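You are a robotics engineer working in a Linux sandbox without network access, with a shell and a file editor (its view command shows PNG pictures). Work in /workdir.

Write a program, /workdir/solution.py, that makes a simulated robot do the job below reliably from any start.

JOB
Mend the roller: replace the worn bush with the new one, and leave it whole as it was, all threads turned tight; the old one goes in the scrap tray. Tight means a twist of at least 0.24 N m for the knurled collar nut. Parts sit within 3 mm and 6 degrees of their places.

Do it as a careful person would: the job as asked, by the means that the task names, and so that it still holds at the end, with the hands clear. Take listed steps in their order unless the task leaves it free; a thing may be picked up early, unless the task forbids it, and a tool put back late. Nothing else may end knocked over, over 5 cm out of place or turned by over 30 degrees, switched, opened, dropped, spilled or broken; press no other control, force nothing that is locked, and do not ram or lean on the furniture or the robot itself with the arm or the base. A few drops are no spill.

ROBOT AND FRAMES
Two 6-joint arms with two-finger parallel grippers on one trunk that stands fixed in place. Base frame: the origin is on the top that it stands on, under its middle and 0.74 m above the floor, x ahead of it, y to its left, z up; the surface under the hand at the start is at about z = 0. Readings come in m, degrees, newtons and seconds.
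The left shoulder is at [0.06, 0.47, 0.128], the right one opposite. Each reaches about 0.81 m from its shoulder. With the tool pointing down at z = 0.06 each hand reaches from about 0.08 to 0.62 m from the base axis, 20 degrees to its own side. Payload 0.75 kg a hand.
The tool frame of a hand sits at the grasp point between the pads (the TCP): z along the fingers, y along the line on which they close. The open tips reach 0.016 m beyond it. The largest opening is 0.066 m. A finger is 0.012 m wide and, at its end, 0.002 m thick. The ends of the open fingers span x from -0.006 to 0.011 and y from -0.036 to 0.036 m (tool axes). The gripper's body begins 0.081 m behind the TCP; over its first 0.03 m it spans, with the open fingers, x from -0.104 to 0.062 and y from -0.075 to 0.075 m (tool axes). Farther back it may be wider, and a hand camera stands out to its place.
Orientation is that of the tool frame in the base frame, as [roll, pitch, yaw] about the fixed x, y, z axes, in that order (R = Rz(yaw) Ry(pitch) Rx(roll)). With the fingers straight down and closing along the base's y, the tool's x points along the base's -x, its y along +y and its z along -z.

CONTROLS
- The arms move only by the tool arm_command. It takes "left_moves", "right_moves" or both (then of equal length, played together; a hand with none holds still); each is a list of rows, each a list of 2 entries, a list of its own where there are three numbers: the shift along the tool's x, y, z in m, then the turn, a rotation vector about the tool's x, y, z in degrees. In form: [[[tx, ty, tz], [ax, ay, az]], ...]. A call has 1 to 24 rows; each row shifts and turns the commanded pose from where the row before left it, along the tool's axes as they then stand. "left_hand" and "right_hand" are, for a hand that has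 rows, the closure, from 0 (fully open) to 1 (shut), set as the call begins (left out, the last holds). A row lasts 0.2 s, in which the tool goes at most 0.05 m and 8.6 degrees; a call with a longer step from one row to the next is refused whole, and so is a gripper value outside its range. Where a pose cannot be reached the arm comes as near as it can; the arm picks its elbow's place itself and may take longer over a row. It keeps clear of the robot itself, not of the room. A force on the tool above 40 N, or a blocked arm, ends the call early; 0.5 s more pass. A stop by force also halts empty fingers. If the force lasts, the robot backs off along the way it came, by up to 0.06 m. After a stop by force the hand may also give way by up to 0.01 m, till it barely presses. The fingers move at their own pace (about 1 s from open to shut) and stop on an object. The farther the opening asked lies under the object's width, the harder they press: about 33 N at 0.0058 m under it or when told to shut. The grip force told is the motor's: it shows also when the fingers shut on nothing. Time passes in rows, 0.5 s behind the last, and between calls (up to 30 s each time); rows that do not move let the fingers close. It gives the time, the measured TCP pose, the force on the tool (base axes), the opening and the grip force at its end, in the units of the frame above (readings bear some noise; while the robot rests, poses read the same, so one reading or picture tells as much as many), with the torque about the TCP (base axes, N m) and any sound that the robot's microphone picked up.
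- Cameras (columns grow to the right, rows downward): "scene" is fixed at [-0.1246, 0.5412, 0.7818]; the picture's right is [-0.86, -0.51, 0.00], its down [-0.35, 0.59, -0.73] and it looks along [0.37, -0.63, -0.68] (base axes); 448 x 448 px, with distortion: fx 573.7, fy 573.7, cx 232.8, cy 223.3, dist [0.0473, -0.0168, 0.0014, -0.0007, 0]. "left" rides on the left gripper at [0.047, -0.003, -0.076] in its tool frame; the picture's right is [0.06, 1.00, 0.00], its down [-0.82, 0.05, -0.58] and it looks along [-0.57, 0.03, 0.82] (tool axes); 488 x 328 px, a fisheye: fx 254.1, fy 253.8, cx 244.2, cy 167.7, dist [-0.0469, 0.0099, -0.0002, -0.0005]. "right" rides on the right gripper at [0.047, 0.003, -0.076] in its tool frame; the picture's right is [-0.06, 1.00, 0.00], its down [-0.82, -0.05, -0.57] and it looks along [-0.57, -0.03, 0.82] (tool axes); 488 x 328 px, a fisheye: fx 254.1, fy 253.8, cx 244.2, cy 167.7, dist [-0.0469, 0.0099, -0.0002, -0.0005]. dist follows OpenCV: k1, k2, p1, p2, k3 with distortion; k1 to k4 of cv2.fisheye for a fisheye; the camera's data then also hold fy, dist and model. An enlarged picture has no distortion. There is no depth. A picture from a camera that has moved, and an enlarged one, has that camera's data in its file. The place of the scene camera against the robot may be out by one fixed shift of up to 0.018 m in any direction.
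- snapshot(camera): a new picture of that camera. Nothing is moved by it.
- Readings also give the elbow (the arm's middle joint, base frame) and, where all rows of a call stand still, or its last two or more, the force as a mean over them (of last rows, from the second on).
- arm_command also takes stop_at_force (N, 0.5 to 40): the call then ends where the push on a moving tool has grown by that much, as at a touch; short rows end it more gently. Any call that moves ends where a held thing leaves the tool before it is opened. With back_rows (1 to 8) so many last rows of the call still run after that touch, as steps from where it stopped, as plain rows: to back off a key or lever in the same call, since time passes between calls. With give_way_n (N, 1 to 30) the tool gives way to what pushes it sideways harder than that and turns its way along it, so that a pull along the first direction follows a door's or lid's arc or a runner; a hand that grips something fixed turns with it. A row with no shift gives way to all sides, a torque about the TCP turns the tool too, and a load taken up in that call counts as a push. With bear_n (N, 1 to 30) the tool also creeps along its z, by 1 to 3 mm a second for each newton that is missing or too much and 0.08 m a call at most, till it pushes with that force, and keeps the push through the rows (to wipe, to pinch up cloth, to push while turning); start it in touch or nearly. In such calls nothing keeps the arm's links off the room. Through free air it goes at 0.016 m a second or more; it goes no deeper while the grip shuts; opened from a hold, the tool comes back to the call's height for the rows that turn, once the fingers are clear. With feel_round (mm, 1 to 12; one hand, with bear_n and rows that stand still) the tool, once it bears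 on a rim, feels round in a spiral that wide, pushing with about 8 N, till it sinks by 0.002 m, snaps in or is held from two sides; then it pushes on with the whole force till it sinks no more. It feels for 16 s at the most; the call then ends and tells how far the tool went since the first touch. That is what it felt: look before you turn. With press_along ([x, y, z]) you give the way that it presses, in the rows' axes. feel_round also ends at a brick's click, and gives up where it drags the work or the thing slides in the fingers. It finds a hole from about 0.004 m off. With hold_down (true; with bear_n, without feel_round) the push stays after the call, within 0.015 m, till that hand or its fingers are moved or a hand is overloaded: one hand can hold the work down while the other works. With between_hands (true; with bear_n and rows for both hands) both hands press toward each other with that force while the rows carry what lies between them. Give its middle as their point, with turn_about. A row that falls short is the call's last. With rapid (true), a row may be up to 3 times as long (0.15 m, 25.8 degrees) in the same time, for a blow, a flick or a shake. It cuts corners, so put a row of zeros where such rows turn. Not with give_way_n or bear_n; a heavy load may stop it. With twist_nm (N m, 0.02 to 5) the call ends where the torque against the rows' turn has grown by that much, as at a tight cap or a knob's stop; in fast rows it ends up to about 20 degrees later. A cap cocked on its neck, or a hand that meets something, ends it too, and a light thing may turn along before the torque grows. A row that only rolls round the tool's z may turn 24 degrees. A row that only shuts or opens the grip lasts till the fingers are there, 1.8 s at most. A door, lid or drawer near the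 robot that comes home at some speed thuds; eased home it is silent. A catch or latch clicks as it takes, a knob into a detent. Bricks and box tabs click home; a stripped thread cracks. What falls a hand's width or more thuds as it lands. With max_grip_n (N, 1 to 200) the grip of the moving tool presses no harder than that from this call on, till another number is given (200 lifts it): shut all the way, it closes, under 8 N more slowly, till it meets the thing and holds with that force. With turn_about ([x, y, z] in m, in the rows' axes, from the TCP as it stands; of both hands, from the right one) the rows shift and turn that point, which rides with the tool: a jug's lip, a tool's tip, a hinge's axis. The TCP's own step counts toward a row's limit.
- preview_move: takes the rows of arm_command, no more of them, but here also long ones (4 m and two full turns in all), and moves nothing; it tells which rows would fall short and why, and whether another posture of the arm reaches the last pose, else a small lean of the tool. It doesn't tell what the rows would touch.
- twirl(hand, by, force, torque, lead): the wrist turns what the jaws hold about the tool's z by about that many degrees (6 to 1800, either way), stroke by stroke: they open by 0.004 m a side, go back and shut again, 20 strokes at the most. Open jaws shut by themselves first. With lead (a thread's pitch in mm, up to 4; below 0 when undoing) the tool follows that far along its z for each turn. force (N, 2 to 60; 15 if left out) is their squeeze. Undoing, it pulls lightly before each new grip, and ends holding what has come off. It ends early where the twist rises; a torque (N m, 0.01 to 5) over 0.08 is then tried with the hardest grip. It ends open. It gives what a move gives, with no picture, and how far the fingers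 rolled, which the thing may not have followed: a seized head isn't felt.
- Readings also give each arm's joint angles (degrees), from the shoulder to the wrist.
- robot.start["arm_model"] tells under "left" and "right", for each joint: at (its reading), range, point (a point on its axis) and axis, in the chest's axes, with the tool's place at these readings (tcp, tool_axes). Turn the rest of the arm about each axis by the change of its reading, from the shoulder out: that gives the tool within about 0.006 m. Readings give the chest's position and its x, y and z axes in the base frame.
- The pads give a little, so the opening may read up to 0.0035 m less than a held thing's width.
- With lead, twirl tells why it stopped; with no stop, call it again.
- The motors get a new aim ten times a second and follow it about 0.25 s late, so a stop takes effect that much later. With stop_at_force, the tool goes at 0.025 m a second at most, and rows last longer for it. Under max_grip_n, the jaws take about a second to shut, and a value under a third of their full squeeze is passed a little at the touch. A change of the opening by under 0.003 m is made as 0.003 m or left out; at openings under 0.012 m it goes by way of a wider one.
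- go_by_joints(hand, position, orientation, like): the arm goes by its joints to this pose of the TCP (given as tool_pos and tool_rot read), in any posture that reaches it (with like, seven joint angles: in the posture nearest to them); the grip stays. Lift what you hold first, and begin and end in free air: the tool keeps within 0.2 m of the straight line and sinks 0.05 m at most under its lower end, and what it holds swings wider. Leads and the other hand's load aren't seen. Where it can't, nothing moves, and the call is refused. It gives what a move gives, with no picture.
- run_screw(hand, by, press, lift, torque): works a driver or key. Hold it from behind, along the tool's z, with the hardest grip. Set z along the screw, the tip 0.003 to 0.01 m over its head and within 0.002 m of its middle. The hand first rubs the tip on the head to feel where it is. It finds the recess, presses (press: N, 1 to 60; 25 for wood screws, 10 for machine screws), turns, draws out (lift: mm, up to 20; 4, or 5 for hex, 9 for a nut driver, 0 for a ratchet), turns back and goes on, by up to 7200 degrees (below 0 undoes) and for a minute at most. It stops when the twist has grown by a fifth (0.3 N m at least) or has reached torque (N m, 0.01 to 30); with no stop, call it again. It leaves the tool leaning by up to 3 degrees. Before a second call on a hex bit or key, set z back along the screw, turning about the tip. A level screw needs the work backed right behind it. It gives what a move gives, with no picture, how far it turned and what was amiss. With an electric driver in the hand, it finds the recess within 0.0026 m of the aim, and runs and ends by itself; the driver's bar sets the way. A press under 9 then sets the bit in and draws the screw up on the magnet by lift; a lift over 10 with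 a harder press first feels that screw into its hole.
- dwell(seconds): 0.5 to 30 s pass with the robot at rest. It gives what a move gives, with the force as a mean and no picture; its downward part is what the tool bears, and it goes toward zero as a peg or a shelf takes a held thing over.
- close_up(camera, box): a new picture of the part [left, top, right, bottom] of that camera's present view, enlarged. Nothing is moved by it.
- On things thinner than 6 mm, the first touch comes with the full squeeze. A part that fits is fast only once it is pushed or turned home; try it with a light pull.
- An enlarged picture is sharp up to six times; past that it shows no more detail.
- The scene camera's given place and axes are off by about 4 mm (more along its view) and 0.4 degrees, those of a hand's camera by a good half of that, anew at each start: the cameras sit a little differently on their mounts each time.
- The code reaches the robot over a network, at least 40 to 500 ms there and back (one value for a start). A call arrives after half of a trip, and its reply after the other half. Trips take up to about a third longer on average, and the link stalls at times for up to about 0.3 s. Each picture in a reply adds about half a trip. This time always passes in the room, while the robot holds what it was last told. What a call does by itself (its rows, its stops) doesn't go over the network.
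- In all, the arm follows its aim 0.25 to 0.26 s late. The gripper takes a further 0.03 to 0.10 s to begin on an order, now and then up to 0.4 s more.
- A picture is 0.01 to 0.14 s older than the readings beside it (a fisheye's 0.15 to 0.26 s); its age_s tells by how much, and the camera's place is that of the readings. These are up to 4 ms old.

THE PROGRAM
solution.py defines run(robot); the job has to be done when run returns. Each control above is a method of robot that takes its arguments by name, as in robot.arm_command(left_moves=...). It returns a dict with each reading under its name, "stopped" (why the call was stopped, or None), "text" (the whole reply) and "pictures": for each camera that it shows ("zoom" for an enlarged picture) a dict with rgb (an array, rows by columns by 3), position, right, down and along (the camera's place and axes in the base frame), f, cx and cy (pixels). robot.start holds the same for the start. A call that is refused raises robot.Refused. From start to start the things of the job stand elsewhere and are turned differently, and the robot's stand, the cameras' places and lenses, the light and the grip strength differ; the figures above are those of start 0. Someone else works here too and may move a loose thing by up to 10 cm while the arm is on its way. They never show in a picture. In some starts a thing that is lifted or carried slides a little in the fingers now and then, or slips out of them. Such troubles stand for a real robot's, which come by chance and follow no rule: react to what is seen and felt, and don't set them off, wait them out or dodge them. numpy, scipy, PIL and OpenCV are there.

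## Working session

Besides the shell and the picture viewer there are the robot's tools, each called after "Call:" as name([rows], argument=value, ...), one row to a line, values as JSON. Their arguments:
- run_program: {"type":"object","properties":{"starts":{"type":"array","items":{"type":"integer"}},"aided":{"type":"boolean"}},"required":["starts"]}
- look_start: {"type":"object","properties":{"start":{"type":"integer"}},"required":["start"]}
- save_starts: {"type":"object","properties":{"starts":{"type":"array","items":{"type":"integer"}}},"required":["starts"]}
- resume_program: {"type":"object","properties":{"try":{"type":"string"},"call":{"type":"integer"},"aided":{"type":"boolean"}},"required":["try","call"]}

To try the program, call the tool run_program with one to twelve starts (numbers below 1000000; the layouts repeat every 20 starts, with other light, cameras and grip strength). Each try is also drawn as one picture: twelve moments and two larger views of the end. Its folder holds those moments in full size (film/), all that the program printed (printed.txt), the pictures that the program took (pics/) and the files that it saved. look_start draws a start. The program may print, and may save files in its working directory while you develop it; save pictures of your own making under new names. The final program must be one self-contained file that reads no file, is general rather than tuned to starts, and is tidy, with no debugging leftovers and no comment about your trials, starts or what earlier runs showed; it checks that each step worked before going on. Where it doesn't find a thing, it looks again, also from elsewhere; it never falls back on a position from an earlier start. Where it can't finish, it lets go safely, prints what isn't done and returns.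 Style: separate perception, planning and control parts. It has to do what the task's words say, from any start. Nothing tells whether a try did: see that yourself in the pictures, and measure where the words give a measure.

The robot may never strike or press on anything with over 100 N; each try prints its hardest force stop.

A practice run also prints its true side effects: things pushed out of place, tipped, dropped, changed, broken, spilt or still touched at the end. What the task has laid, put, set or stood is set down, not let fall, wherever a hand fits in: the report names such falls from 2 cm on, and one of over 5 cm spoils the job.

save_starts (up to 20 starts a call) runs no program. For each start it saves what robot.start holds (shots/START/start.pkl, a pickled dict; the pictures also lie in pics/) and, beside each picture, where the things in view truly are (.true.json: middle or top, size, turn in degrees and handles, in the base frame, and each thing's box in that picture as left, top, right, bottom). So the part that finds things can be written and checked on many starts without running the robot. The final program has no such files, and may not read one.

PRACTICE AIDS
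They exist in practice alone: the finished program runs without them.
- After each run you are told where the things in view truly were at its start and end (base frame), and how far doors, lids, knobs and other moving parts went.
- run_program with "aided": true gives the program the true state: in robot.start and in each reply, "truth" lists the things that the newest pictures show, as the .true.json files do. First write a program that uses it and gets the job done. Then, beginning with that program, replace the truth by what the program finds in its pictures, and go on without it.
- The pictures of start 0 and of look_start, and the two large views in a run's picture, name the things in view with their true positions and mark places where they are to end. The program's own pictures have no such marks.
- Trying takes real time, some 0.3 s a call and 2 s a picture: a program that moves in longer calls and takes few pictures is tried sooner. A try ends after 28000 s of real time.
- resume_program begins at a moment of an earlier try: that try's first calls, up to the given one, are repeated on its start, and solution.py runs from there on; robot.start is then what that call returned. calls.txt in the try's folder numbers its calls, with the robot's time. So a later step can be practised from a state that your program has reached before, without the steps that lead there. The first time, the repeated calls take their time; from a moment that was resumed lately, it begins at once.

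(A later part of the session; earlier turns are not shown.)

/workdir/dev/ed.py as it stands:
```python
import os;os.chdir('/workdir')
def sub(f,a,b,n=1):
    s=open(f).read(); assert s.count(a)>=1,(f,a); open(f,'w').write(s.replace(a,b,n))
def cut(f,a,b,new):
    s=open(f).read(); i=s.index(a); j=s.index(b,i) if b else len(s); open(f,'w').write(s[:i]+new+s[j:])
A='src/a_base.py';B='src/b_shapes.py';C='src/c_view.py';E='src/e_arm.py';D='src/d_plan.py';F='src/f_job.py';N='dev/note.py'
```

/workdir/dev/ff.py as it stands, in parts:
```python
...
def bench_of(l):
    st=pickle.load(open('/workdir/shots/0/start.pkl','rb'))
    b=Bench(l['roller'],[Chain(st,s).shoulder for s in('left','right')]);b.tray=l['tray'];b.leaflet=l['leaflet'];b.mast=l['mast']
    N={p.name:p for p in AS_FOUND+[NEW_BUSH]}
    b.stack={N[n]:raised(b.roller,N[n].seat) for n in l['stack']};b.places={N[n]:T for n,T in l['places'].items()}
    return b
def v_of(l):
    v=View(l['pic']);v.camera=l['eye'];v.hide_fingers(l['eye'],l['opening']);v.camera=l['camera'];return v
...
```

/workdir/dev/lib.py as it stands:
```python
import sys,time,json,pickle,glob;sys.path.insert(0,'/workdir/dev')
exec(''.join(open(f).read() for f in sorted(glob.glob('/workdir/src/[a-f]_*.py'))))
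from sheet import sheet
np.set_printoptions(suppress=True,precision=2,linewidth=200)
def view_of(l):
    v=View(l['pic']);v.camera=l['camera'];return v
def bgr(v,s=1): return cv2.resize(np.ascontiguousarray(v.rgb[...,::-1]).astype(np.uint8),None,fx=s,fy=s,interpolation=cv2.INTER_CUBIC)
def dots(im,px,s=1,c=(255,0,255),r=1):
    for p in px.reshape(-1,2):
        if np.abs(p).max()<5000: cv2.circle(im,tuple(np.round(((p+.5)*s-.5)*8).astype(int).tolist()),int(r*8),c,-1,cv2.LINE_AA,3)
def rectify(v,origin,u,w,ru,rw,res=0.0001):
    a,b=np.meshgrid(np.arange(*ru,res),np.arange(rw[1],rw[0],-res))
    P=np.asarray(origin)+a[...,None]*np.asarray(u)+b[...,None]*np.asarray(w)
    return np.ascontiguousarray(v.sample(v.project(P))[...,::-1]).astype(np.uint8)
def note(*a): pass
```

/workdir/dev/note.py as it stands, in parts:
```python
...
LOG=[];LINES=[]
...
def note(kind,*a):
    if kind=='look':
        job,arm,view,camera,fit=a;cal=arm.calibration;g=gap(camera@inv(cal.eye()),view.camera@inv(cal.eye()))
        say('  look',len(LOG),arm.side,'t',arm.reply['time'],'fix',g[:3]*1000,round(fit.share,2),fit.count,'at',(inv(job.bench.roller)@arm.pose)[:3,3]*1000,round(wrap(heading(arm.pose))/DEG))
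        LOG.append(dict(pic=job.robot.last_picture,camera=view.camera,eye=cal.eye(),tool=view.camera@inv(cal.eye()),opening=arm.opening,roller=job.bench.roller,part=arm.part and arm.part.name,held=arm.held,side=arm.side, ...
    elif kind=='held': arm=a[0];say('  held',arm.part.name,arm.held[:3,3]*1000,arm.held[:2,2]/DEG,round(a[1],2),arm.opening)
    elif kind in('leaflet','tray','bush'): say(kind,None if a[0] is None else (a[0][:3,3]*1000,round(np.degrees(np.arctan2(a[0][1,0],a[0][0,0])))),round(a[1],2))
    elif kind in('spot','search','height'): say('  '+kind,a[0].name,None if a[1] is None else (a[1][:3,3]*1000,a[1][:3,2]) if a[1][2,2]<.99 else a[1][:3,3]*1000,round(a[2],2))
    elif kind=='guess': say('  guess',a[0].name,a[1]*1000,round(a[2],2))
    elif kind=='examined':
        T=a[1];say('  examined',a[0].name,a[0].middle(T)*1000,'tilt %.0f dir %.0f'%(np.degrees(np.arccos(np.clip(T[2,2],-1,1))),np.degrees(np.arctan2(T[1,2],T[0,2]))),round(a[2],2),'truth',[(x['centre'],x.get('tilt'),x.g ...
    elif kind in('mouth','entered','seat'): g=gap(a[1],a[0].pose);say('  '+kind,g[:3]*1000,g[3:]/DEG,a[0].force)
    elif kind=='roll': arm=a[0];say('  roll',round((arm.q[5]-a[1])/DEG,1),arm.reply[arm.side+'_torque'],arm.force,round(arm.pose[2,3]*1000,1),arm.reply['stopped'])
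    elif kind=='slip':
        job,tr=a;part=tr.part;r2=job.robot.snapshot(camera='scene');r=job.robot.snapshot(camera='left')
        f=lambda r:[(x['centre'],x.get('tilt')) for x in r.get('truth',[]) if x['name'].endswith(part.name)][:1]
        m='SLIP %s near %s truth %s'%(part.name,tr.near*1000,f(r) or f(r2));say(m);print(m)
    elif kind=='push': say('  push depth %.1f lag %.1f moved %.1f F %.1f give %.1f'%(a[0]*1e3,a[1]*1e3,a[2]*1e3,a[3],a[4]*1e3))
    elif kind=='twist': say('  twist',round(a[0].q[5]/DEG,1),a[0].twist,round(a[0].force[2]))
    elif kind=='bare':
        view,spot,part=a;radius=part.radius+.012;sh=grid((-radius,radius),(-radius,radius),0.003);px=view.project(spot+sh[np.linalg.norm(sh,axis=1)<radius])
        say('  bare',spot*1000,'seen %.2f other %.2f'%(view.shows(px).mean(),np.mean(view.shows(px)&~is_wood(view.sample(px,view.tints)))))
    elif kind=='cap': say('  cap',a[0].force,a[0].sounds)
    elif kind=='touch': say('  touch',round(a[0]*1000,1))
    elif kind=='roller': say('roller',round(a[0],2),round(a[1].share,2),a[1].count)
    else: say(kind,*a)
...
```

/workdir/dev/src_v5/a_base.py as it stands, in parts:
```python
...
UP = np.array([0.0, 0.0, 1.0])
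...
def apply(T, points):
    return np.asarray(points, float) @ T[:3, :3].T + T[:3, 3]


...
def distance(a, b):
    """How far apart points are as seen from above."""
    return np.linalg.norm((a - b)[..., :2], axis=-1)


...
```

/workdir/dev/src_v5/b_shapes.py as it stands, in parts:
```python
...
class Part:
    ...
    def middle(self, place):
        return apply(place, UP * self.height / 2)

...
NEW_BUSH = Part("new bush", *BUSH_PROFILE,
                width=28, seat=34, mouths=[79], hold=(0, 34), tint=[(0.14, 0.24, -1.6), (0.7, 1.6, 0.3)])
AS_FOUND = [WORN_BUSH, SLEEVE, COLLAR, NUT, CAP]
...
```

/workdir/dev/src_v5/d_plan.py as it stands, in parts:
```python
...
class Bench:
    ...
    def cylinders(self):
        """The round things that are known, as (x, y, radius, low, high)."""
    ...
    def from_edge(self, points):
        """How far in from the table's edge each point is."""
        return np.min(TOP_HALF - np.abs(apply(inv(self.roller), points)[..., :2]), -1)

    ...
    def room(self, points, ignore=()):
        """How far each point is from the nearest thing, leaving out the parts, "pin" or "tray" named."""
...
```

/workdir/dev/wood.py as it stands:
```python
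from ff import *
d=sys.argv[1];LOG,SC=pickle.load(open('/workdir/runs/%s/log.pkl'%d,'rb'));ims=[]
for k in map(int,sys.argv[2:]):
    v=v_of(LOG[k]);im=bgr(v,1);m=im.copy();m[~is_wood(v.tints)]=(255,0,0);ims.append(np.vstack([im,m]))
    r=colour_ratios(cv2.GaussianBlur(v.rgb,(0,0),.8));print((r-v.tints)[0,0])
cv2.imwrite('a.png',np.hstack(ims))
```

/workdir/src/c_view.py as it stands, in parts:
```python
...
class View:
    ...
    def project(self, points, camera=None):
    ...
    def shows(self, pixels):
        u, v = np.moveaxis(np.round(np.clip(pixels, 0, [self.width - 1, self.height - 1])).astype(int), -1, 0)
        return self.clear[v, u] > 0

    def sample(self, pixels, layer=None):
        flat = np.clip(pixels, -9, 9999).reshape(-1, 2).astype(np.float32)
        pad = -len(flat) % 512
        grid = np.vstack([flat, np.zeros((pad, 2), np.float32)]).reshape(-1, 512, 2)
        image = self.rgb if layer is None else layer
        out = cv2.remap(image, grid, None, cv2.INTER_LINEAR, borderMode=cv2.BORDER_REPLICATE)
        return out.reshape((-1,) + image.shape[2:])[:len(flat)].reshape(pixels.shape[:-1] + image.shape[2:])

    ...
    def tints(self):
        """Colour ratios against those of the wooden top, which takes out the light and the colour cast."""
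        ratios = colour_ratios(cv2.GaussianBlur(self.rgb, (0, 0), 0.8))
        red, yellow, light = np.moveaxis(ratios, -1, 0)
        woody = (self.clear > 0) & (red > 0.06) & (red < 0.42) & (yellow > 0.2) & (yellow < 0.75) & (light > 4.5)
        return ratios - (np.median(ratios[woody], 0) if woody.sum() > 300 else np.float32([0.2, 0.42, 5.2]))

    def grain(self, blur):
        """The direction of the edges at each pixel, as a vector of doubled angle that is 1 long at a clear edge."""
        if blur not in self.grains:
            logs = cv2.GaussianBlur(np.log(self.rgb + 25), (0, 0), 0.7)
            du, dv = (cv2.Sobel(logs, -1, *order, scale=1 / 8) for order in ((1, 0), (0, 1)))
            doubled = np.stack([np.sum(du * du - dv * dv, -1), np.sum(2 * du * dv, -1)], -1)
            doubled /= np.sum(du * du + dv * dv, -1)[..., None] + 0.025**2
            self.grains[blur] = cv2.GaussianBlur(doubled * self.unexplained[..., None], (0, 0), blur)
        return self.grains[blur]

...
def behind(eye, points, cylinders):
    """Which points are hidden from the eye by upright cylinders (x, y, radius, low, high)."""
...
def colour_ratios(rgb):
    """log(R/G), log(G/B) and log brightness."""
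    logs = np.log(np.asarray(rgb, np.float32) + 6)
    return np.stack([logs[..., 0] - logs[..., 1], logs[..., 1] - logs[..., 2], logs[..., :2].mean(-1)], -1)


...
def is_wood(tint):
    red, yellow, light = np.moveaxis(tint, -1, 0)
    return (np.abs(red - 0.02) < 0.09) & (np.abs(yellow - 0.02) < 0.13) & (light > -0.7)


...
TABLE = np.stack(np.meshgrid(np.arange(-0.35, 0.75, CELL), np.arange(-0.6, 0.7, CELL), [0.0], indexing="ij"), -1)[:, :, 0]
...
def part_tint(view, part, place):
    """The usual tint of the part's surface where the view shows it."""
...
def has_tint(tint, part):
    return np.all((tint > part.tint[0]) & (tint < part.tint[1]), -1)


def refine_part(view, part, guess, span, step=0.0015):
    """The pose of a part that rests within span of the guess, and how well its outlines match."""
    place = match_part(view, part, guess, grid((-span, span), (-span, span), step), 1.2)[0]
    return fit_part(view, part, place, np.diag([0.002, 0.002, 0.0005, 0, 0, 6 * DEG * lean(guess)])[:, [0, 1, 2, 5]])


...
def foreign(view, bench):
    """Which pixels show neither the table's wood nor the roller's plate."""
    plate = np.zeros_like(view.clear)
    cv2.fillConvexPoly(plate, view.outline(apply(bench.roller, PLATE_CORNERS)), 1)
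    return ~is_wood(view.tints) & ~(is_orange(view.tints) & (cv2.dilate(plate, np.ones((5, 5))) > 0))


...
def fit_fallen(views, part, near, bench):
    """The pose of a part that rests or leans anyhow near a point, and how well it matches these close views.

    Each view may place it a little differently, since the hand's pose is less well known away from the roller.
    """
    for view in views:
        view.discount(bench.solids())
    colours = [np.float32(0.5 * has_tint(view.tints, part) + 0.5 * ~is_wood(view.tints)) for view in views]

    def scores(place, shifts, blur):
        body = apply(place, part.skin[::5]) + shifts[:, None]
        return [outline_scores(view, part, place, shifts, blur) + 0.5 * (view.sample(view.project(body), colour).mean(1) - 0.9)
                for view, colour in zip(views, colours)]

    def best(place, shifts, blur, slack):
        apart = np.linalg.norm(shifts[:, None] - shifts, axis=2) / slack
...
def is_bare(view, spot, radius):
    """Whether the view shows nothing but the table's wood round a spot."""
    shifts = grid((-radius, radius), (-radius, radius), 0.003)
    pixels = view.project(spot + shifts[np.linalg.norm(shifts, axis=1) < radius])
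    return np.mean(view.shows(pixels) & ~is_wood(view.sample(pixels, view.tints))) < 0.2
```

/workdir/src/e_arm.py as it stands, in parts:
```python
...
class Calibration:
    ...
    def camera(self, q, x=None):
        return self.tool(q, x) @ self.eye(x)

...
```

View /workdir/dev/a.png

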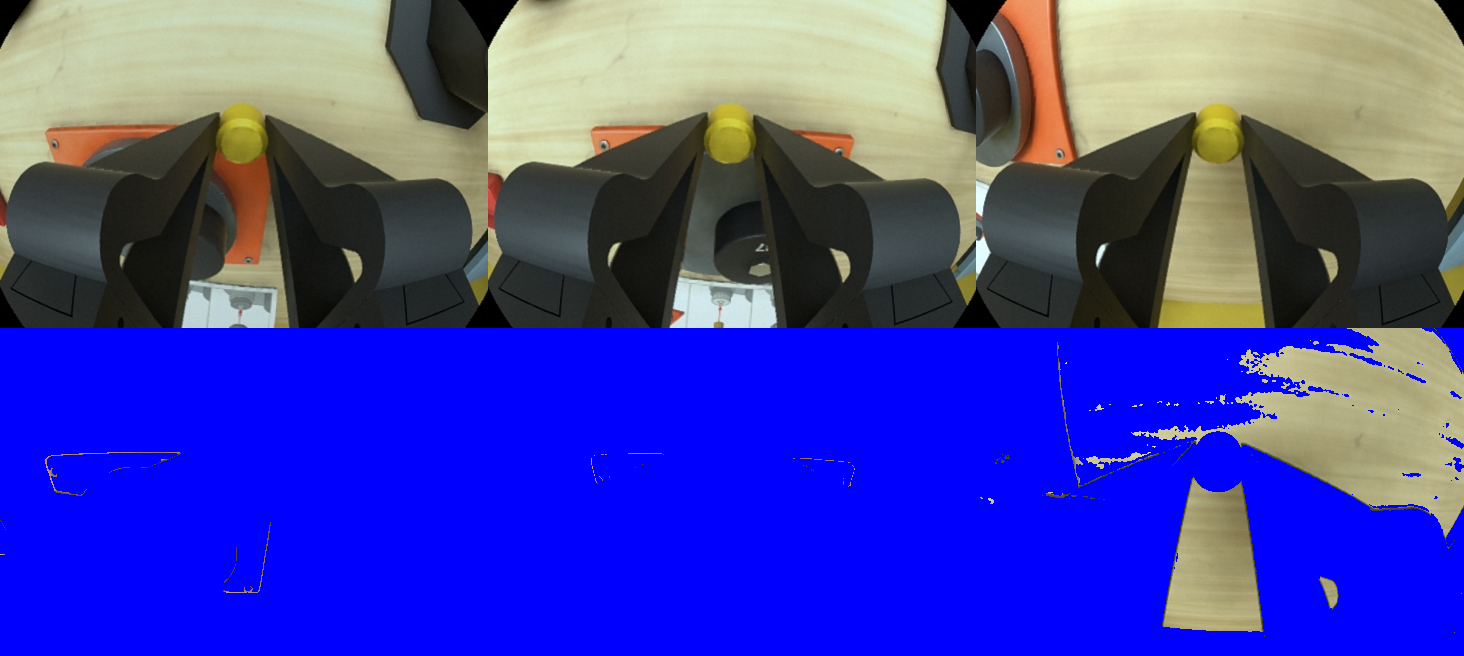

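```bash
cd /workdir/dev; cat > wood2.py <<'EOF'
from ff import *
import os
seen=set();rows=[]
for d in sorted(glob.glob('/workdir/runs/0[2-3]*_start*'),reverse=True):
    k=d.split('start')[1]
    if k in seen or not os.path.exists(d+'/log.pkl'): continue
    try: LOG,SC=pickle.load(open(d+'/log.pkl','rb'))
    except Exception as e: continue
    if len(LOG)<40 or 'mast' not in LOG[0]: continue
    seen.add(k)
    for side in('left','right'):
        R=[];Dv=[]
        for l in [l for l in LOG[4:] if l['side']==side][::3]:
            v=v_of(l);b=bench_of(l);P=TABLE[::2,::2].reshape(-1,3);eye=v.camera[:3,3]
            P=P[(b.room(P+UP*.001)>0.01)&(b.from_edge(P)>0.02)&(distance(P,eye)<.3)]
            P=P[~behind(eye,P,b.cylinders())];px=v.project(P);px=px[v.shows(px)]
            if len(px)<60: continue
            r=colour_ratios(cv2.GaussianBlur(v.rgb,(0,0),.8));m=np.median(v.sample(px,r),0);R.append(m);Dv.append((r-v.tints)[0,0]-m)
        if len(R)>1:
            R=np.array(R);Dv=np.array(Dv);rows.append(np.median(R,0))
            if np.abs(Dv[:,:2]).max()>.06 or len(rows)<8: print(k,side,len(R),np.median(R,0),'range',np.ptp(R,axis=0),'ref err',np.abs(Dv).max(0))
rows=np.array(rows);print(len(rows),rows.mean(0),rows.std(0),rows.min(0),rows.max(0))
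EOF
python3 wood2.py
```

```text
171 left 25 [0.15 0.36 5.09] range [0.02 0.05 0.22] ref err [0.01 0.02 0.04]
171 right 3 [0.2  0.37 5.07] range [0.03 0.04 0.2 ] ref err [0.02 0.01 0.15]
166 left 25 [0.16 0.36 5.19] range [0.02 0.04 0.16] ref err [0.01 0.01 0.07]
166 right 4 [0.16 0.36 5.32] range [0.04 0.09 0.21] ref err [0.01 0.02 0.05]
159 left 24 [0.19 0.35 5.17] range [0.02 0.06 0.29] ref err [0.01 0.02 0.08]
159 right 3 [0.21 0.35 5.1 ] range [0.03 0.04 0.1 ] ref err [0.02 0.01 0.06]
156 left 25 [0.13 0.36 5.39] range [0.05 0.12 0.24] ref err [0.01 0.05 0.35]
155 left 47 [0.   0.24 5.29] range [0.09 0.13 0.44] ref err [0.36 0.32 0.68]
155 right 6 [0.06 0.22 5.52] range [0.1  0.13 0.13] ref err [0.1  0.15 0.24]
128 left 32 [0.16 0.29 5.42] range [0.18 0.08 0.26] ref err [0.17 0.05 0.26]
135 left 20 [0.17 0.35 5.46] range [0.14 0.09 0.34] ref err [0.12 0.05 0.11]
135 right 12 [0.17 0.33 5.37] range [0.11 0.1  0.27] ref err [0.06 0.03 0.05]
8 left 27 [0.15 0.34 5.48] range [0.14 0.07 0.73] ref err [0.07 0.02 0.28]
113 [0.18 0.36 5.22] [0.04 0.04 0.12] [0.   0.22 4.88] [0.28 0.46 5.52]
```

```bash
cd /workdir; python3 - <<'EOF'
exec(open('/workdir/dev/ed.py').read())
cut(C,"        woody = (self.clear > 0)","    def grain(self, blur):",'''        pale = (self.clear > 0) & (red > -0.15) & (red < 0.48) & (yellow > 0.05) & (yellow < 0.8) & (light > 4.4)
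        if pale.sum() < 300:
            return ratios - np.float32([0.18, 0.36, 5.2])
        return ratios - np.median(ratios[pale & (red + yellow > np.percentile((red + yellow)[pale], 85) - 0.25)], 0)

    @cached_property
    def wood(self):
        """Which pixels show the wooden top, also where the light bleaches it."""
        return is_wood(self.tints) | (self.rgb[..., 0] > 242) & (self.rgb[..., 2] > 160)

''')
sub(C,"    return ~is_wood(view.tints) & ~(is_orange","    return ~view.wood & ~(is_orange")
sub(C,"0.5 * ~is_wood(view.tints))","0.5 * ~view.wood)")
sub(C,"    return np.mean(view.shows(pixels) & ~is_wood(view.sample(pixels, view.tints))) < 0.2","    return np.mean(view.shows(pixels) * view.sample(pixels, np.float32(~view.wood))) < 0.2")
sub(N,"np.mean(view.shows(px)&~is_wood(view.sample(px,view.tints)))","np.mean(view.shows(px)*view.sample(px,np.float32(~view.wood)))")
EOF
cd dev; python3 wood2.py; sed -i 's/m\[~is_wood(v.tints)\]/m[~v.wood]/' wood.py; python3 wood.py 038_start155 7 14 93; cp a.png b.png; python3 wood.py 038_start128 0 7 9; python3 -c "
import cv2,numpy as np;cv2.imwrite('a.png',cv2.resize(np.vstack([cv2.imread('b.png'),cv2.imread('a.png')]),None,fx=.8,fy=.8,interpolation=cv2.INTER_AREA))"
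```

```text
171 left 25 [0.15 0.36 5.09] range [0.02 0.05 0.22] ref err [0.01 0.02 0.07]
171 right 3 [0.2  0.37 5.07] range [0.03 0.04 0.2 ] ref err [0.02 0.01 0.14]
166 left 25 [0.16 0.36 5.19] range [0.02 0.04 0.16] ref err [0.01 0.01 0.07]
166 right 4 [0.16 0.36 5.32] range [0.04 0.09 0.21] ref err [0.01 0.02 0.05]
159 left 24 [0.19 0.35 5.17] range [0.02 0.06 0.29] ref err [0.01 0.02 0.1 ]
159 right 3 [0.21 0.35 5.1 ] range [0.03 0.04 0.1 ] ref err [0.02 0.01 0.06]
156 left 25 [0.13 0.36 5.39] range [0.05 0.12 0.24] ref err [0.01 0.04 0.27]
155 left 47 [0.   0.24 5.29] range [0.09 0.13 0.44] ref err [0.29 0.24 0.49]
155 right 6 [0.06 0.22 5.52] range [0.1  0.13 0.13] ref err [0.09 0.13 0.12]
128 left 32 [0.16 0.29 5.42] range [0.18 0.08 0.26] ref err [0.14 0.03 0.13]
135 left 20 [0.17 0.35 5.46] range [0.14 0.09 0.34] ref err [0.12 0.05 0.12]
113 [0.18 0.36 5.22] [0.04 0.04 0.12] [0.   0.22 4.88] [0.28 0.46 5.52]
[-0.03  0.21  5.33]
[0.02 0.26 5.26]
[0.02 0.26 5.2 ]
[0.17 0.31 5.3 ]
[0.13 0.26 5.48]
[0.13 0.27 5.48]
```

View /workdir/dev/a.png

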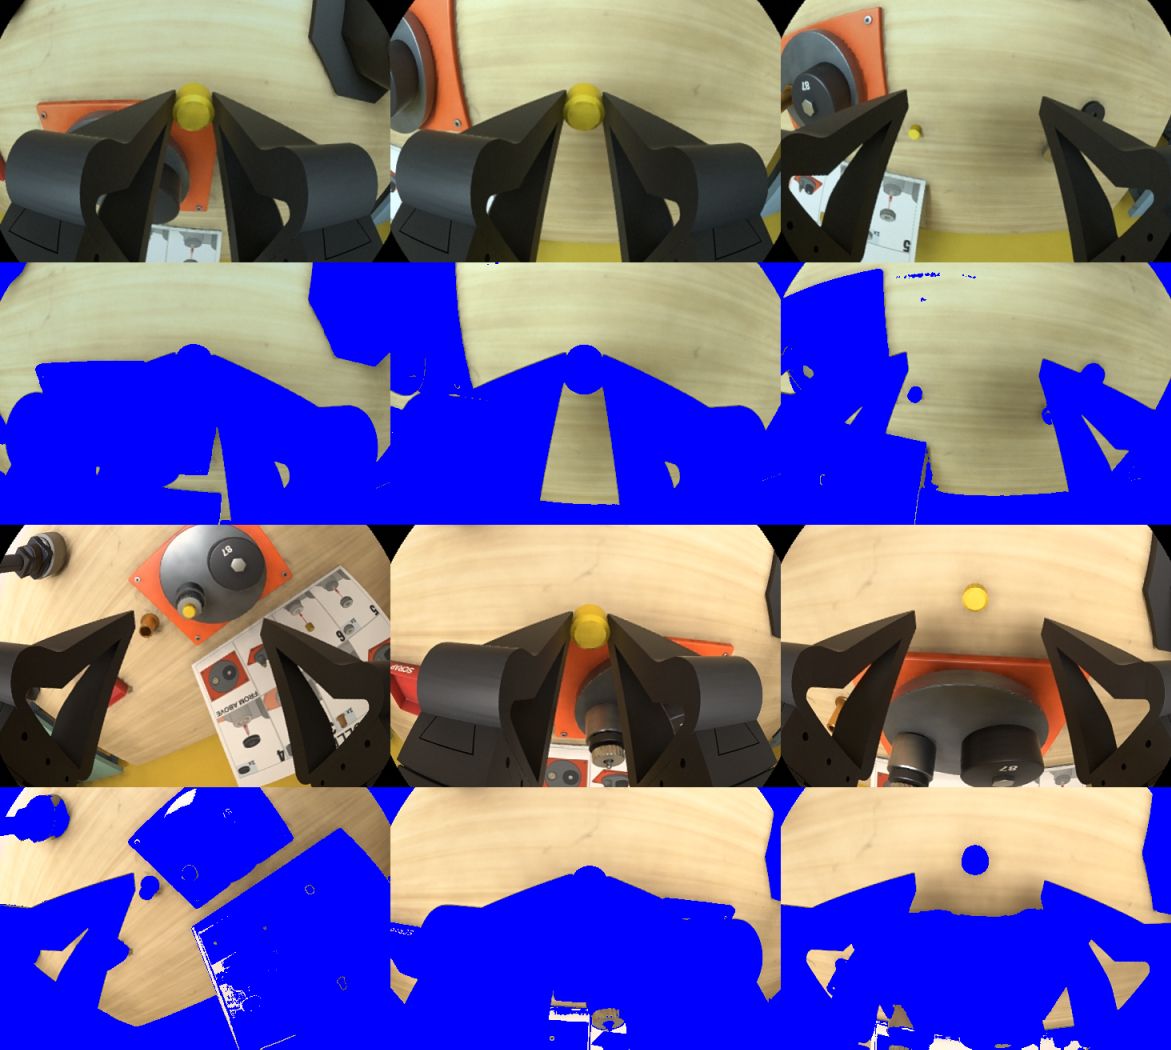

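```bash
cd /workdir/dev; cat > wood3.py <<'EOF'
from ff import *
ims=[]
for d in ('038_start155','038_start128','034_start135'):
  LOG,SC=pickle.load(open('/workdir/runs/%s/log.pkl'%d,'rb'));n=0
  for i,l in enumerate(LOG):
            v=v_of(l);b=bench_of(l);P=TABLE[::2,::2].reshape(-1,3);eye=v.camera[:3,3]
            P=P[(b.room(P+UP*.001)>0.01)&(b.from_edge(P)>0.02)&(distance(P,eye)<.3)]
            P=P[~behind(eye,P,b.cylinders())];px=v.project(P);px=px[v.shows(px)]
            if len(px)<60: continue
            r=colour_ratios(cv2.GaussianBlur(v.rgb,(0,0),.8));m=np.median(v.sample(px,r),0);e=(r-v.tints)[0,0]-m
            if np.abs(e[:2]).max()>.09:
                print(d,i,m,e);n+=1
                if n<=3:
                    im=bgr(v,.7);mm=bgr(v,1);mm[~v.wood]=(255,0,0);ims.append(np.vstack([im,cv2.resize(mm,im.shape[1::-1])]))
while len(ims)%4: ims.append(ims[0]*0)
cv2.imwrite('a.png',np.vstack([np.hstack(ims[i:i+4]) for i in range(0,len(ims),4)]))
EOF
python3 wood3.py
```

```text
038_start155 65 [0.   0.11 5.56] [ 0.09  0.13 -0.12]
038_start155 66 [0.   0.1  5.56] [ 0.1   0.17 -0.15]
038_start155 89 [-0.    0.24  5.4 ] [ 0.29  0.24 -0.49]
038_start155 90 [-0.    0.25  5.39] [ 0.32  0.25 -0.51]
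038_start155 106 [0.   0.03 5.56] [ 0.02  0.16 -0.01]
038_start128 14 [0.   0.24 5.56] [ 0.12  0.03 -0.07]
038_start128 15 [0.   0.21 5.56] [ 0.16  0.08 -0.15]
038_start128 19 [0.   0.25 5.56] [ 0.14  0.03 -0.08]
038_start128 20 [0.   0.24 5.56] [ 0.14  0.03 -0.1 ]
038_start128 61 [0.   0.25 5.56] [ 0.1   0.02 -0.05]
034_start135 1 [0.13 0.32 5.45] [ 0.09  0.07 -0.1 ]
034_start135 57 [0.09 0.33 5.52] [ 0.12  0.05 -0.12]
034_start135 79 [0.11 0.32 5.51] [ 0.09  0.04 -0.12]
```

View /workdir/dev/a.png

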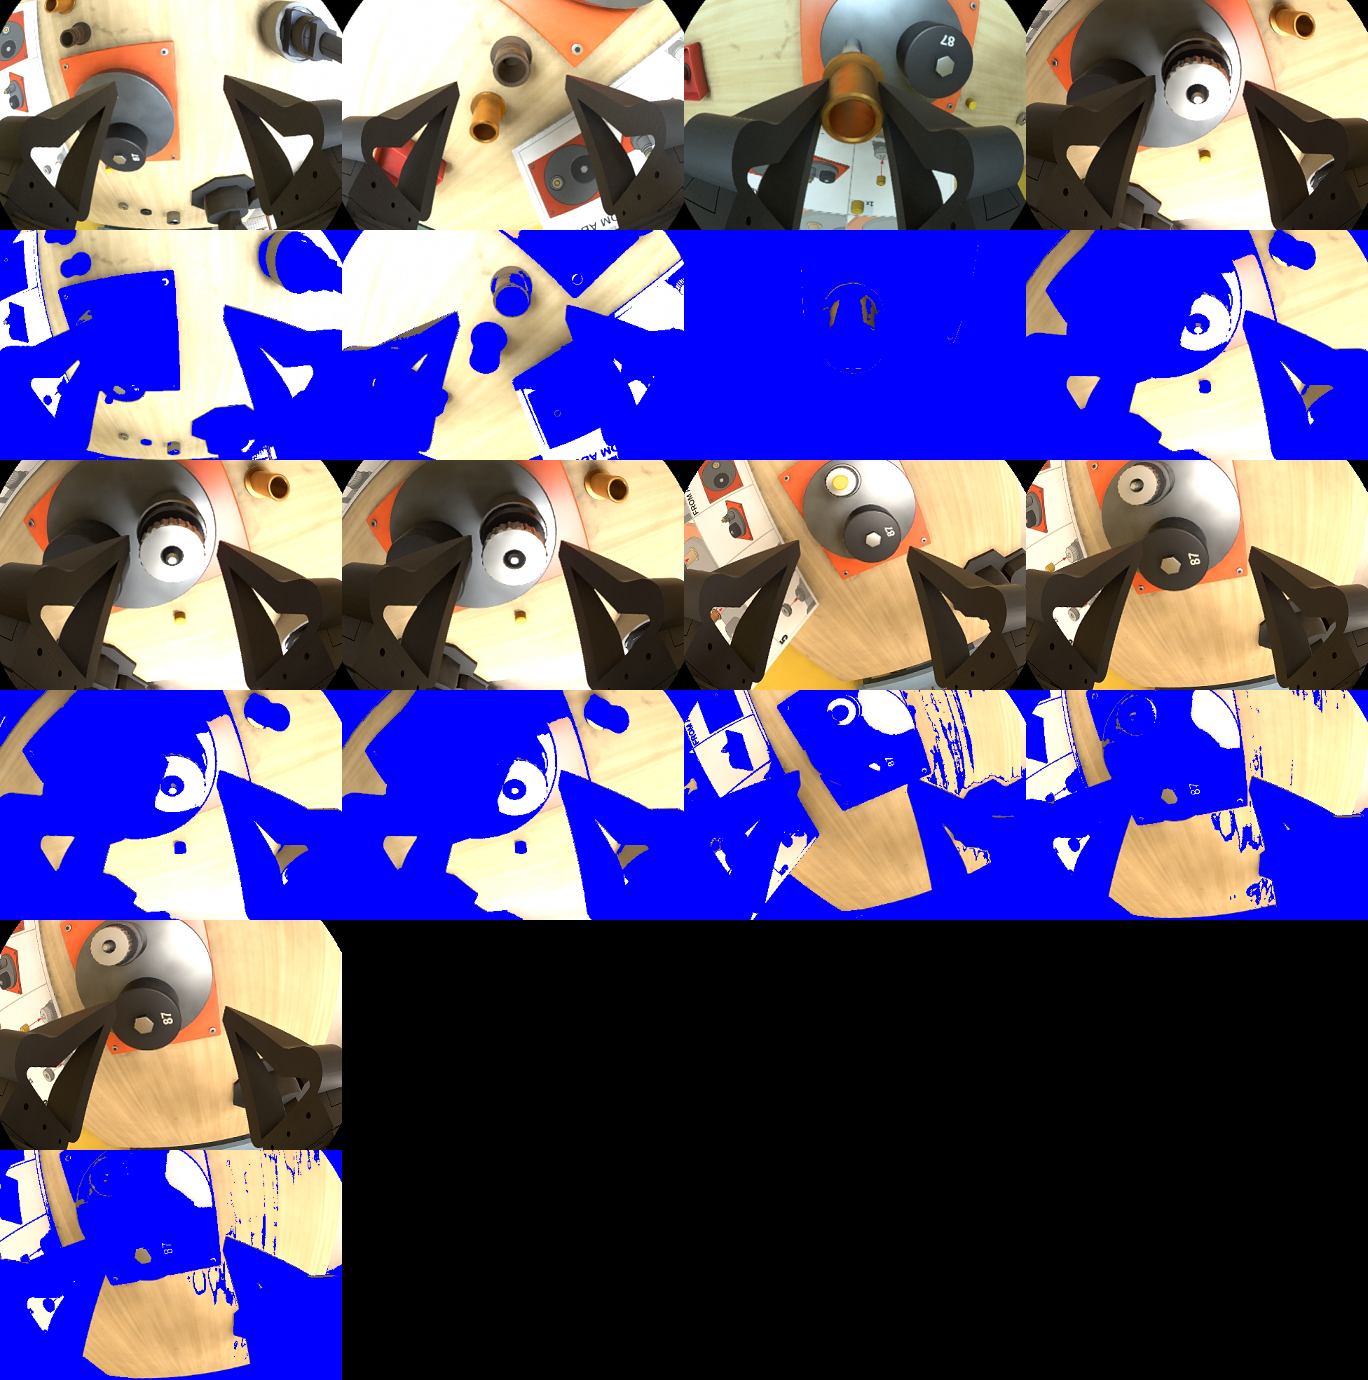

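```bash
cd /workdir; python3 - <<'EOF'
exec(open('/workdir/dev/ed.py').read())
cut(C,"        pale = (self.clear > 0)","    def grain(self, blur):",'''        pale = (self.clear > 0) & (red > -0.15) & (red < 0.48) & (yellow > 0.05) & (yellow < 0.8) & (light > 4.4)
        if pale.sum() < 300:
            return ratios - np.float32([0.18, 0.36, 5.2])
        counts, bins = np.histogram((red + yellow)[pale], np.arange(-0.1, 1.31, 0.05))
        warmest_common = bins[:-1][counts > 0.2 * counts.max()][-1]
        return ratios - np.median(ratios[pale & (np.abs(red + yellow - warmest_common + 0.04) < 0.15)], 0)

    @cached_property
    def wood(self):
        """Which pixels show the wooden top, also where the light bleaches it."""
        red, yellow, light = np.moveaxis(self.tints, -1, 0)
        sheen = (light > 0) & (red > -0.2) & (red < 0.1) & (yellow > -0.22) & (yellow < 0.15)
        return is_wood(self.tints) | sheen | (self.rgb[..., 0] > 242) & (self.rgb[..., 2] > 160)

''')
EOF
cd dev; python3 wood2.py; python3 wood3.py
```

```text
171 left 25 [0.15 0.36 5.09] range [0.02 0.05 0.22] ref err [0.01 0.02 0.04]
171 right 3 [0.2  0.37 5.07] range [0.03 0.04 0.2 ] ref err [0.02 0.01 0.15]
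166 left 25 [0.16 0.36 5.19] range [0.02 0.04 0.16] ref err [0.01 0.01 0.07]
166 right 4 [0.16 0.36 5.32] range [0.04 0.09 0.21] ref err [0.01 0.03 0.06]
159 left 24 [0.19 0.35 5.17] range [0.02 0.06 0.29] ref err [0.02 0.02 0.09]
159 right 3 [0.21 0.35 5.1 ] range [0.03 0.04 0.1 ] ref err [0.02 0.01 0.07]
156 left 25 [0.13 0.36 5.39] range [0.05 0.12 0.24] ref err [0.06 0.08 0.78]
156 right 4 [0.2  0.38 5.36] range [0.05 0.09 0.13] ref err [0.03 0.07 0.07]
155 left 47 [0.   0.24 5.29] range [0.09 0.13 0.44] ref err [0.04 0.06 0.24]
155 right 6 [0.06 0.22 5.52] range [0.1  0.13 0.13] ref err [0.09 0.13 0.14]
128 left 32 [0.16 0.29 5.42] range [0.18 0.08 0.26] ref err [0.16 0.04 0.31]
135 left 20 [0.17 0.35 5.46] range [0.14 0.09 0.34] ref err [0.13 0.07 0.13]
135 right 12 [0.17 0.33 5.37] range [0.11 0.1  0.27] ref err [0.07 0.05 0.11]
129 left 31 [0.16 0.38 5.36] range [0.07 0.12 0.27] ref err [0.05 0.1  0.2 ]
108 left 33 [0.19 0.43 5.22] range [0.03 0.08 0.3 ] ref err [0.04 0.08 0.39]
105 left 49 [0.23 0.36 5.23] range [0.04 0.09 0.3 ] ref err [0.05 0.08 0.35]
8 left 27 [0.15 0.34 5.48] range [0.14 0.07 0.73] ref err [0.06 0.06 0.23]
13 left 28 [0.25 0.42 5.24] range [0.06 0.05 0.39] ref err [0.06 0.04 0.33]
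16 right 4 [0.22 0.41 5.27] range [0.07 0.09 0.17] ref err [0.05 0.07 0.19]
1 left 25 [0.16 0.38 5.17] range [0.04 0.11 0.22] ref err [0.05 0.12 0.3 ]
113 [0.18 0.36 5.22] [0.04 0.04 0.12] [0.   0.22 4.88] [0.28 0.46 5.52]
038_start155 1 [-0.03  0.19  5.28] [ 0.06  0.09 -0.2 ]
038_start155 65 [0.   0.11 5.56] [ 0.09  0.13 -0.14]
038_start155 66 [0.   0.1  5.56] [ 0.1   0.17 -0.13]
038_start155 106 [0.   0.03 5.56] [ 0.04  0.16 -0.02]
038_start128 12 [0.02 0.25 5.55] [ 0.13  0.03 -0.09]
038_start128 14 [0.   0.24 5.56] [ 0.16  0.05 -0.15]
038_start128 15 [0.   0.21 5.56] [ 0.17  0.09 -0.3 ]
038_start128 17 [0.06 0.25 5.54] [ 0.09  0.02 -0.06]
038_start128 19 [0.   0.25 5.56] [ 0.16  0.04 -0.15]
038_start128 20 [0.   0.24 5.56] [ 0.16  0.04 -0.18]
038_start128 61 [0.   0.25 5.56] [ 0.12  0.03 -0.06]
034_start135 1 [0.13 0.32 5.45] [ 0.09  0.08 -0.12]
034_start135 20 [0.11 0.33 5.5 ] [ 0.1   0.05 -0.07]
034_start135 43 [0.1  0.33 5.51] [ 0.11  0.04 -0.08]
034_start135 45 [0.07 0.33 5.53] [ 0.13  0.03 -0.08]
034_start135 57 [0.09 0.33 5.52] [ 0.13  0.07 -0.13]
034_start135 79 [0.11 0.32 5.51] [ 0.1   0.07 -0.14]
034_start135 89 [0.09 0.33 5.52] [ 0.11  0.03 -0.09]
034_start135 94 [0.09 0.33 5.52] [ 0.09  0.03 -0.06]
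```

View /workdir/dev/a.png

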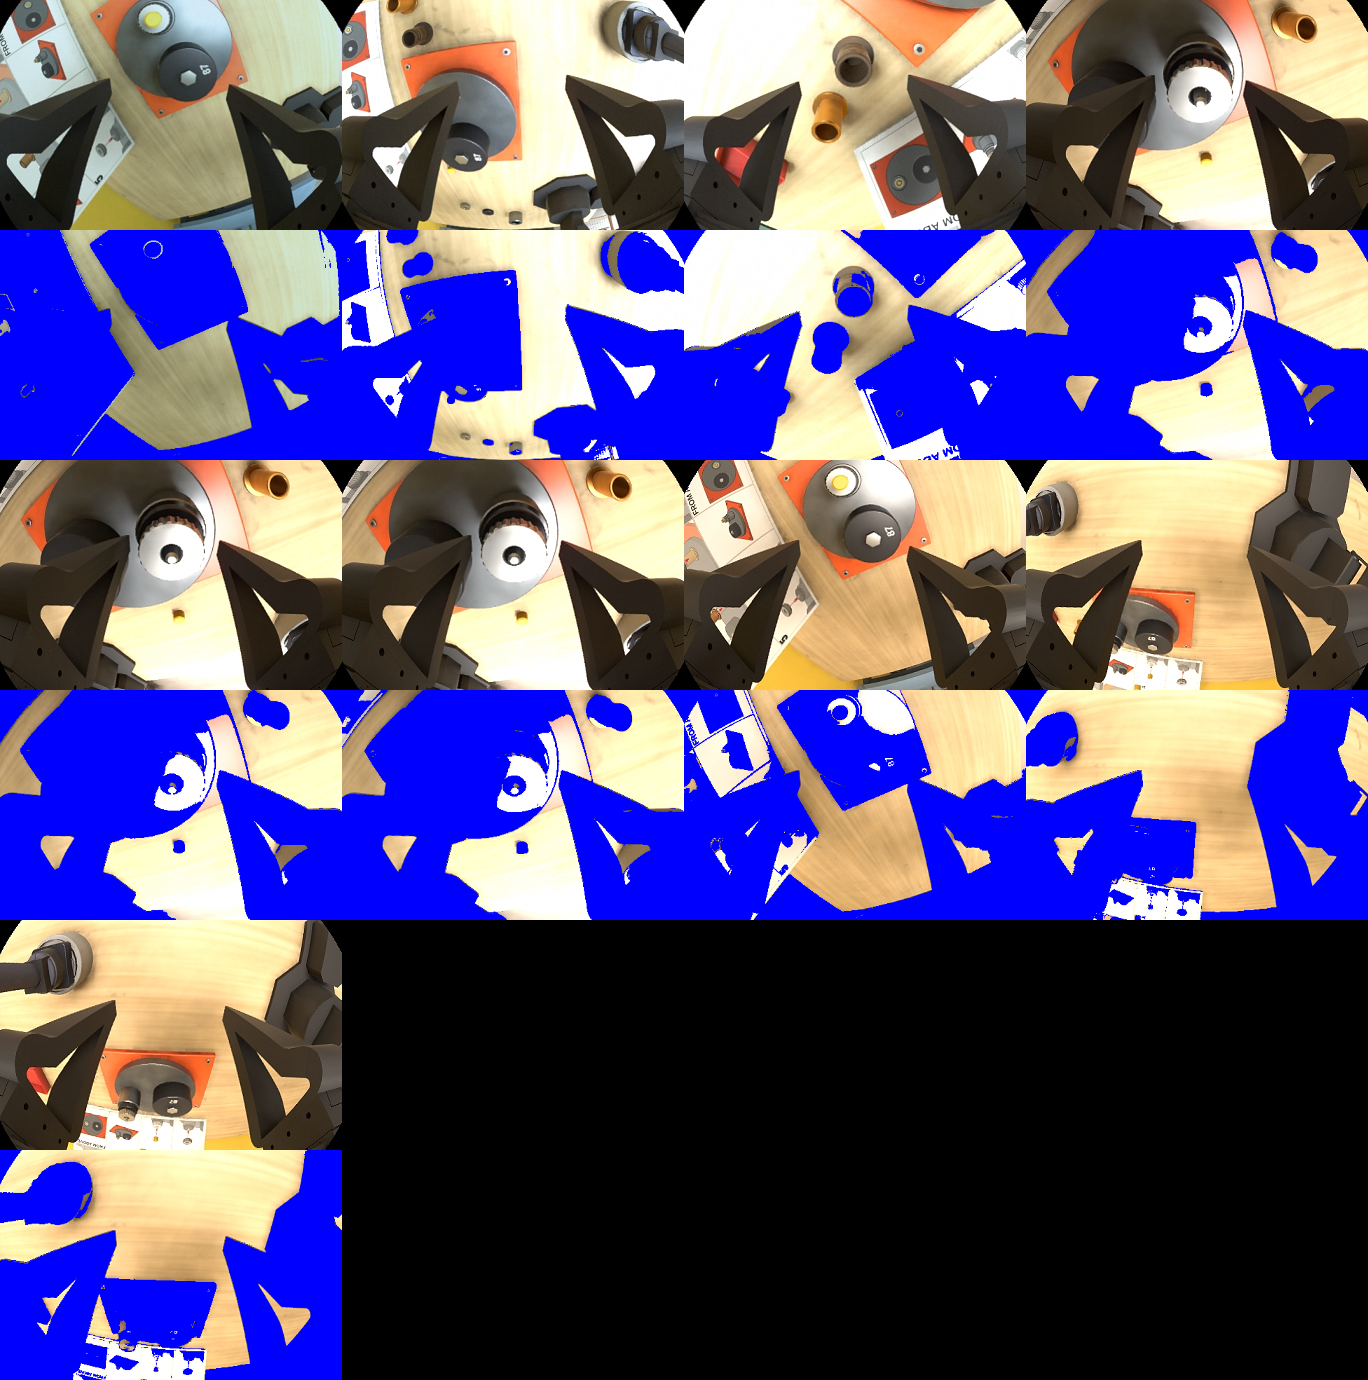

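```bash
cd /workdir; python3 - <<'EOF'
exec(open('/workdir/dev/ed.py').read())
sub(C,"np.abs(red + yellow - warmest_common + 0.04) < 0.15","np.abs(red + yellow - warmest_common + 0.08) < 0.22")
EOF
cd dev; python3 wood2.py | tail -12; cat > tint2.py <<'EOF'
from ff import *
import os,collections
N={p.name:p for p in AS_FOUND+[NEW_BUSH]}
seen=set();R=collections.defaultdict(list)
for d in sorted(glob.glob('/workdir/runs/03[3-9]_start*'),reverse=True):
    k=d.split('start')[1]
    try: LOG,SC=pickle.load(open(d+'/log.pkl','rb'))
    except Exception as e: continue
    if len(LOG)<40 or d.endswith('034_start128'): continue
    for i,l in enumerate(LOG):
        if not l['places'] or l['part']: continue
        v=None
        for n,T in l['places'].items():
            p=N[n]
            tr=[x for x in l['truth'] or [] if x['name'].endswith(n) and 'centre' in x]
            if np.linalg.norm(T[:3,3]-l['camera'][:3,3])>.3 or not tr or distance(np.array(tr[0]['centre']),p.middle(T))>.025: continue
            v=v or v_of(l)
            if v.shows(v.project(apply(T,p.skin))).mean()<.95: continue
            P,s=refine_part(v,p,T,0.006)
            if s<.4: continue
            R[n].append((k,i,part_tint(v,p,P)))
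for n,L in R.items():
    t=np.array([x[2] for x in L]);ok=has_tint(t,N[n]);print(n,len(L),'ok %.3f'%ok.mean(),np.nanpercentile(t,1,0),np.nanpercentile(t,99,0),N[n].tint.tolist())
    print('   ',[(L[i][0],L[i][1],np.round(t[i],2).tolist()) for i in np.where(~ok)[0][:5]])
EOF
python3 tint2.py
```

```text
171 right 3 [0.2  0.37 5.07] range [0.03 0.04 0.2 ] ref err [0.02 0.01 0.14]
166 left 25 [0.16 0.36 5.19] range [0.02 0.04 0.16] ref err [0.01 0.01 0.07]
166 right 4 [0.16 0.36 5.32] range [0.04 0.09 0.21] ref err [0.01 0.02 0.05]
159 left 24 [0.19 0.35 5.17] range [0.02 0.06 0.29] ref err [0.02 0.02 0.1 ]
159 right 3 [0.21 0.35 5.1 ] range [0.03 0.04 0.1 ] ref err [0.02 0.01 0.07]
156 left 25 [0.13 0.36 5.39] range [0.05 0.12 0.24] ref err [0.03 0.03 0.26]
155 left 47 [0.   0.24 5.29] range [0.09 0.13 0.44] ref err [0.04 0.07 0.26]
155 right 6 [0.06 0.22 5.52] range [0.1  0.13 0.13] ref err [0.07 0.11 0.08]
128 left 32 [0.16 0.29 5.42] range [0.18 0.08 0.26] ref err [0.06 0.02 0.11]
135 left 20 [0.17 0.35 5.46] range [0.14 0.09 0.34] ref err [0.11 0.04 0.11]
13 left 28 [0.25 0.42 5.24] range [0.06 0.05 0.39] ref err [0.06 0.03 0.32]
113 [0.18 0.36 5.22] [0.04 0.04 0.12] [0.   0.22 4.88] [0.28 0.46 5.52]
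grease nipple cap 473 ok 0.653 [-0.05  0.52 -0.82] [0.29 1.27 0.18] [[-0.15, 0.35, -0.9], [0.2, 2.5, 0.6]]
    [('171', 16, [0.20000000298023224, 0.6700000166893005, -0.6600000262260437]), ('171', 17, [0.20000000298023224, 0.6499999761581421, -0.6299999952316284]), ('166', 11, [0.23999999463558197, 0.9100000262260437, -0.7300000190734863]), ('166', 12, [0.20999999344348907, 0.8700000047683716, -0.7099999785423279]), ('166', 13, [0.25, 0.9399999976158142, -0.7300000190734863])]
new bush 193 ok 0.990 [ 0.15  0.25 -0.68] [ 0.31  0.7  -0.08] [[0.14, 0.24, -1.6], [0.7, 1.6, 0.3]]
    [('145', 46, [0.10999999940395355, 0.23000000417232513, -0.10000000149011612]), ('125', 46, [0.07000000029802322, 0.1899999976158142, -0.05000000074505806])]
collar nut 118 ok 0.983 [-0.17 -0.33 -0.62] [0.05 0.34 0.23] [[-0.3, -0.6, -0.9], [0.1, 0.25, 0.6]]
    [('134', 36, [0.05999999865889549, 0.3499999940395355, -0.6200000047683716]), ('134', 65, [0.05999999865889549, 0.3499999940395355, -0.6000000238418579])]
thrust collar 74 ok 0.986 [-0.14 -0.32 -1.7 ] [ 0.    0.01 -0.58] [[-0.35, -0.7, -2.5], [0.1, 0.1, -0.45]]
    [('166', 47, [-0.14000000059604645, -0.3100000023841858, -0.4099999964237213])]
steel sleeve 65 ok 1.000 [-0.12 -0.25 -0.79] [ 0.02  0.01 -0.36] [[-0.3, -0.6, -1.3], [0.12, 0.25, 0.5]]
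    []
worn bush 106 ok 0.991 [ 0.04 -0.11 -1.13] [ 0.34  0.14 -0.67] [[-0.02, -0.3, -2.2], [0.35, 0.22, -0.4]]
    [('133', 56, [0.5400000214576721, -0.09000000357627869, -0.8700000047683716])]
```

```bash
cd /workdir/dev; cat anyt.py | head -40; (time python3 anyt.py) 2>&1 | tail -14
```

```text
from ff import *
import re
cv2.setNumThreads(1)
N={p.name:p for p in AS_FOUND+[NEW_BUSH]};res=Counter();tt=[]
for f in sorted(glob.glob('/workdir/runs/%s/log.pkl'%sys.argv[1])):
    LOG=pickle.load(open(f,'rb'))[0];L=open(f.replace('log.pkl','notes.txt')).read().split('\n');n=Counter()
    for j,line_ in enumerate(L):
        m=re.match(r'  spot ([a-z ]+?) [\[\(]',line_)
        if not m or not L[j-1].startswith('  look'): continue
        p=N[m[1]];k=int(L[j-1].split()[1]);l=LOG[k];t=[x for x in l['truth'] or [] if x['name'].endswith(p.name)];n[p]+=1
        if not t or p.name not in l['places'] or n[p]>14: continue
        t=t[0];t0=time.time();T,s=refine_anyhow(v_of(l),p,l['places'][p.name],0.015);tt.append(time.time()-t0)
        tilt=topple(T)/DEG;tr=t['tilt']
        if p.reversible: tilt,tr=min(tilt,180-tilt),min(tr,180-tr)
        ok=abs(tilt-tr)<25 and (tr<25 or tr>155 or p is not CAP or abs(np.sin(np.arctan2(T[1,2],T[0,2])-(t['yaw']+90)*DEG))<0.35)
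        res[p.name,round(tr/90),ok]+=1
        if not ok: print(f.split('/')[-2],k,p.name,'true',t['tilt'],t['yaw'],desc(p,T,s),'was',line_.split()[-1])
print(sorted(res.items()),np.mean(tt),max(tt))
Traceback (most recent call last):
  File "/workdir/dev/anyt.py", line 5, in <module>
    for f in sorted(glob.glob('/workdir/runs/%s/log.pkl'%sys.argv[1])):
                                                         ~~~~~~~~^^^
IndexError: list index out of range

real	0m0.324s
user	0m0.491s
sys	0m0.020s
```

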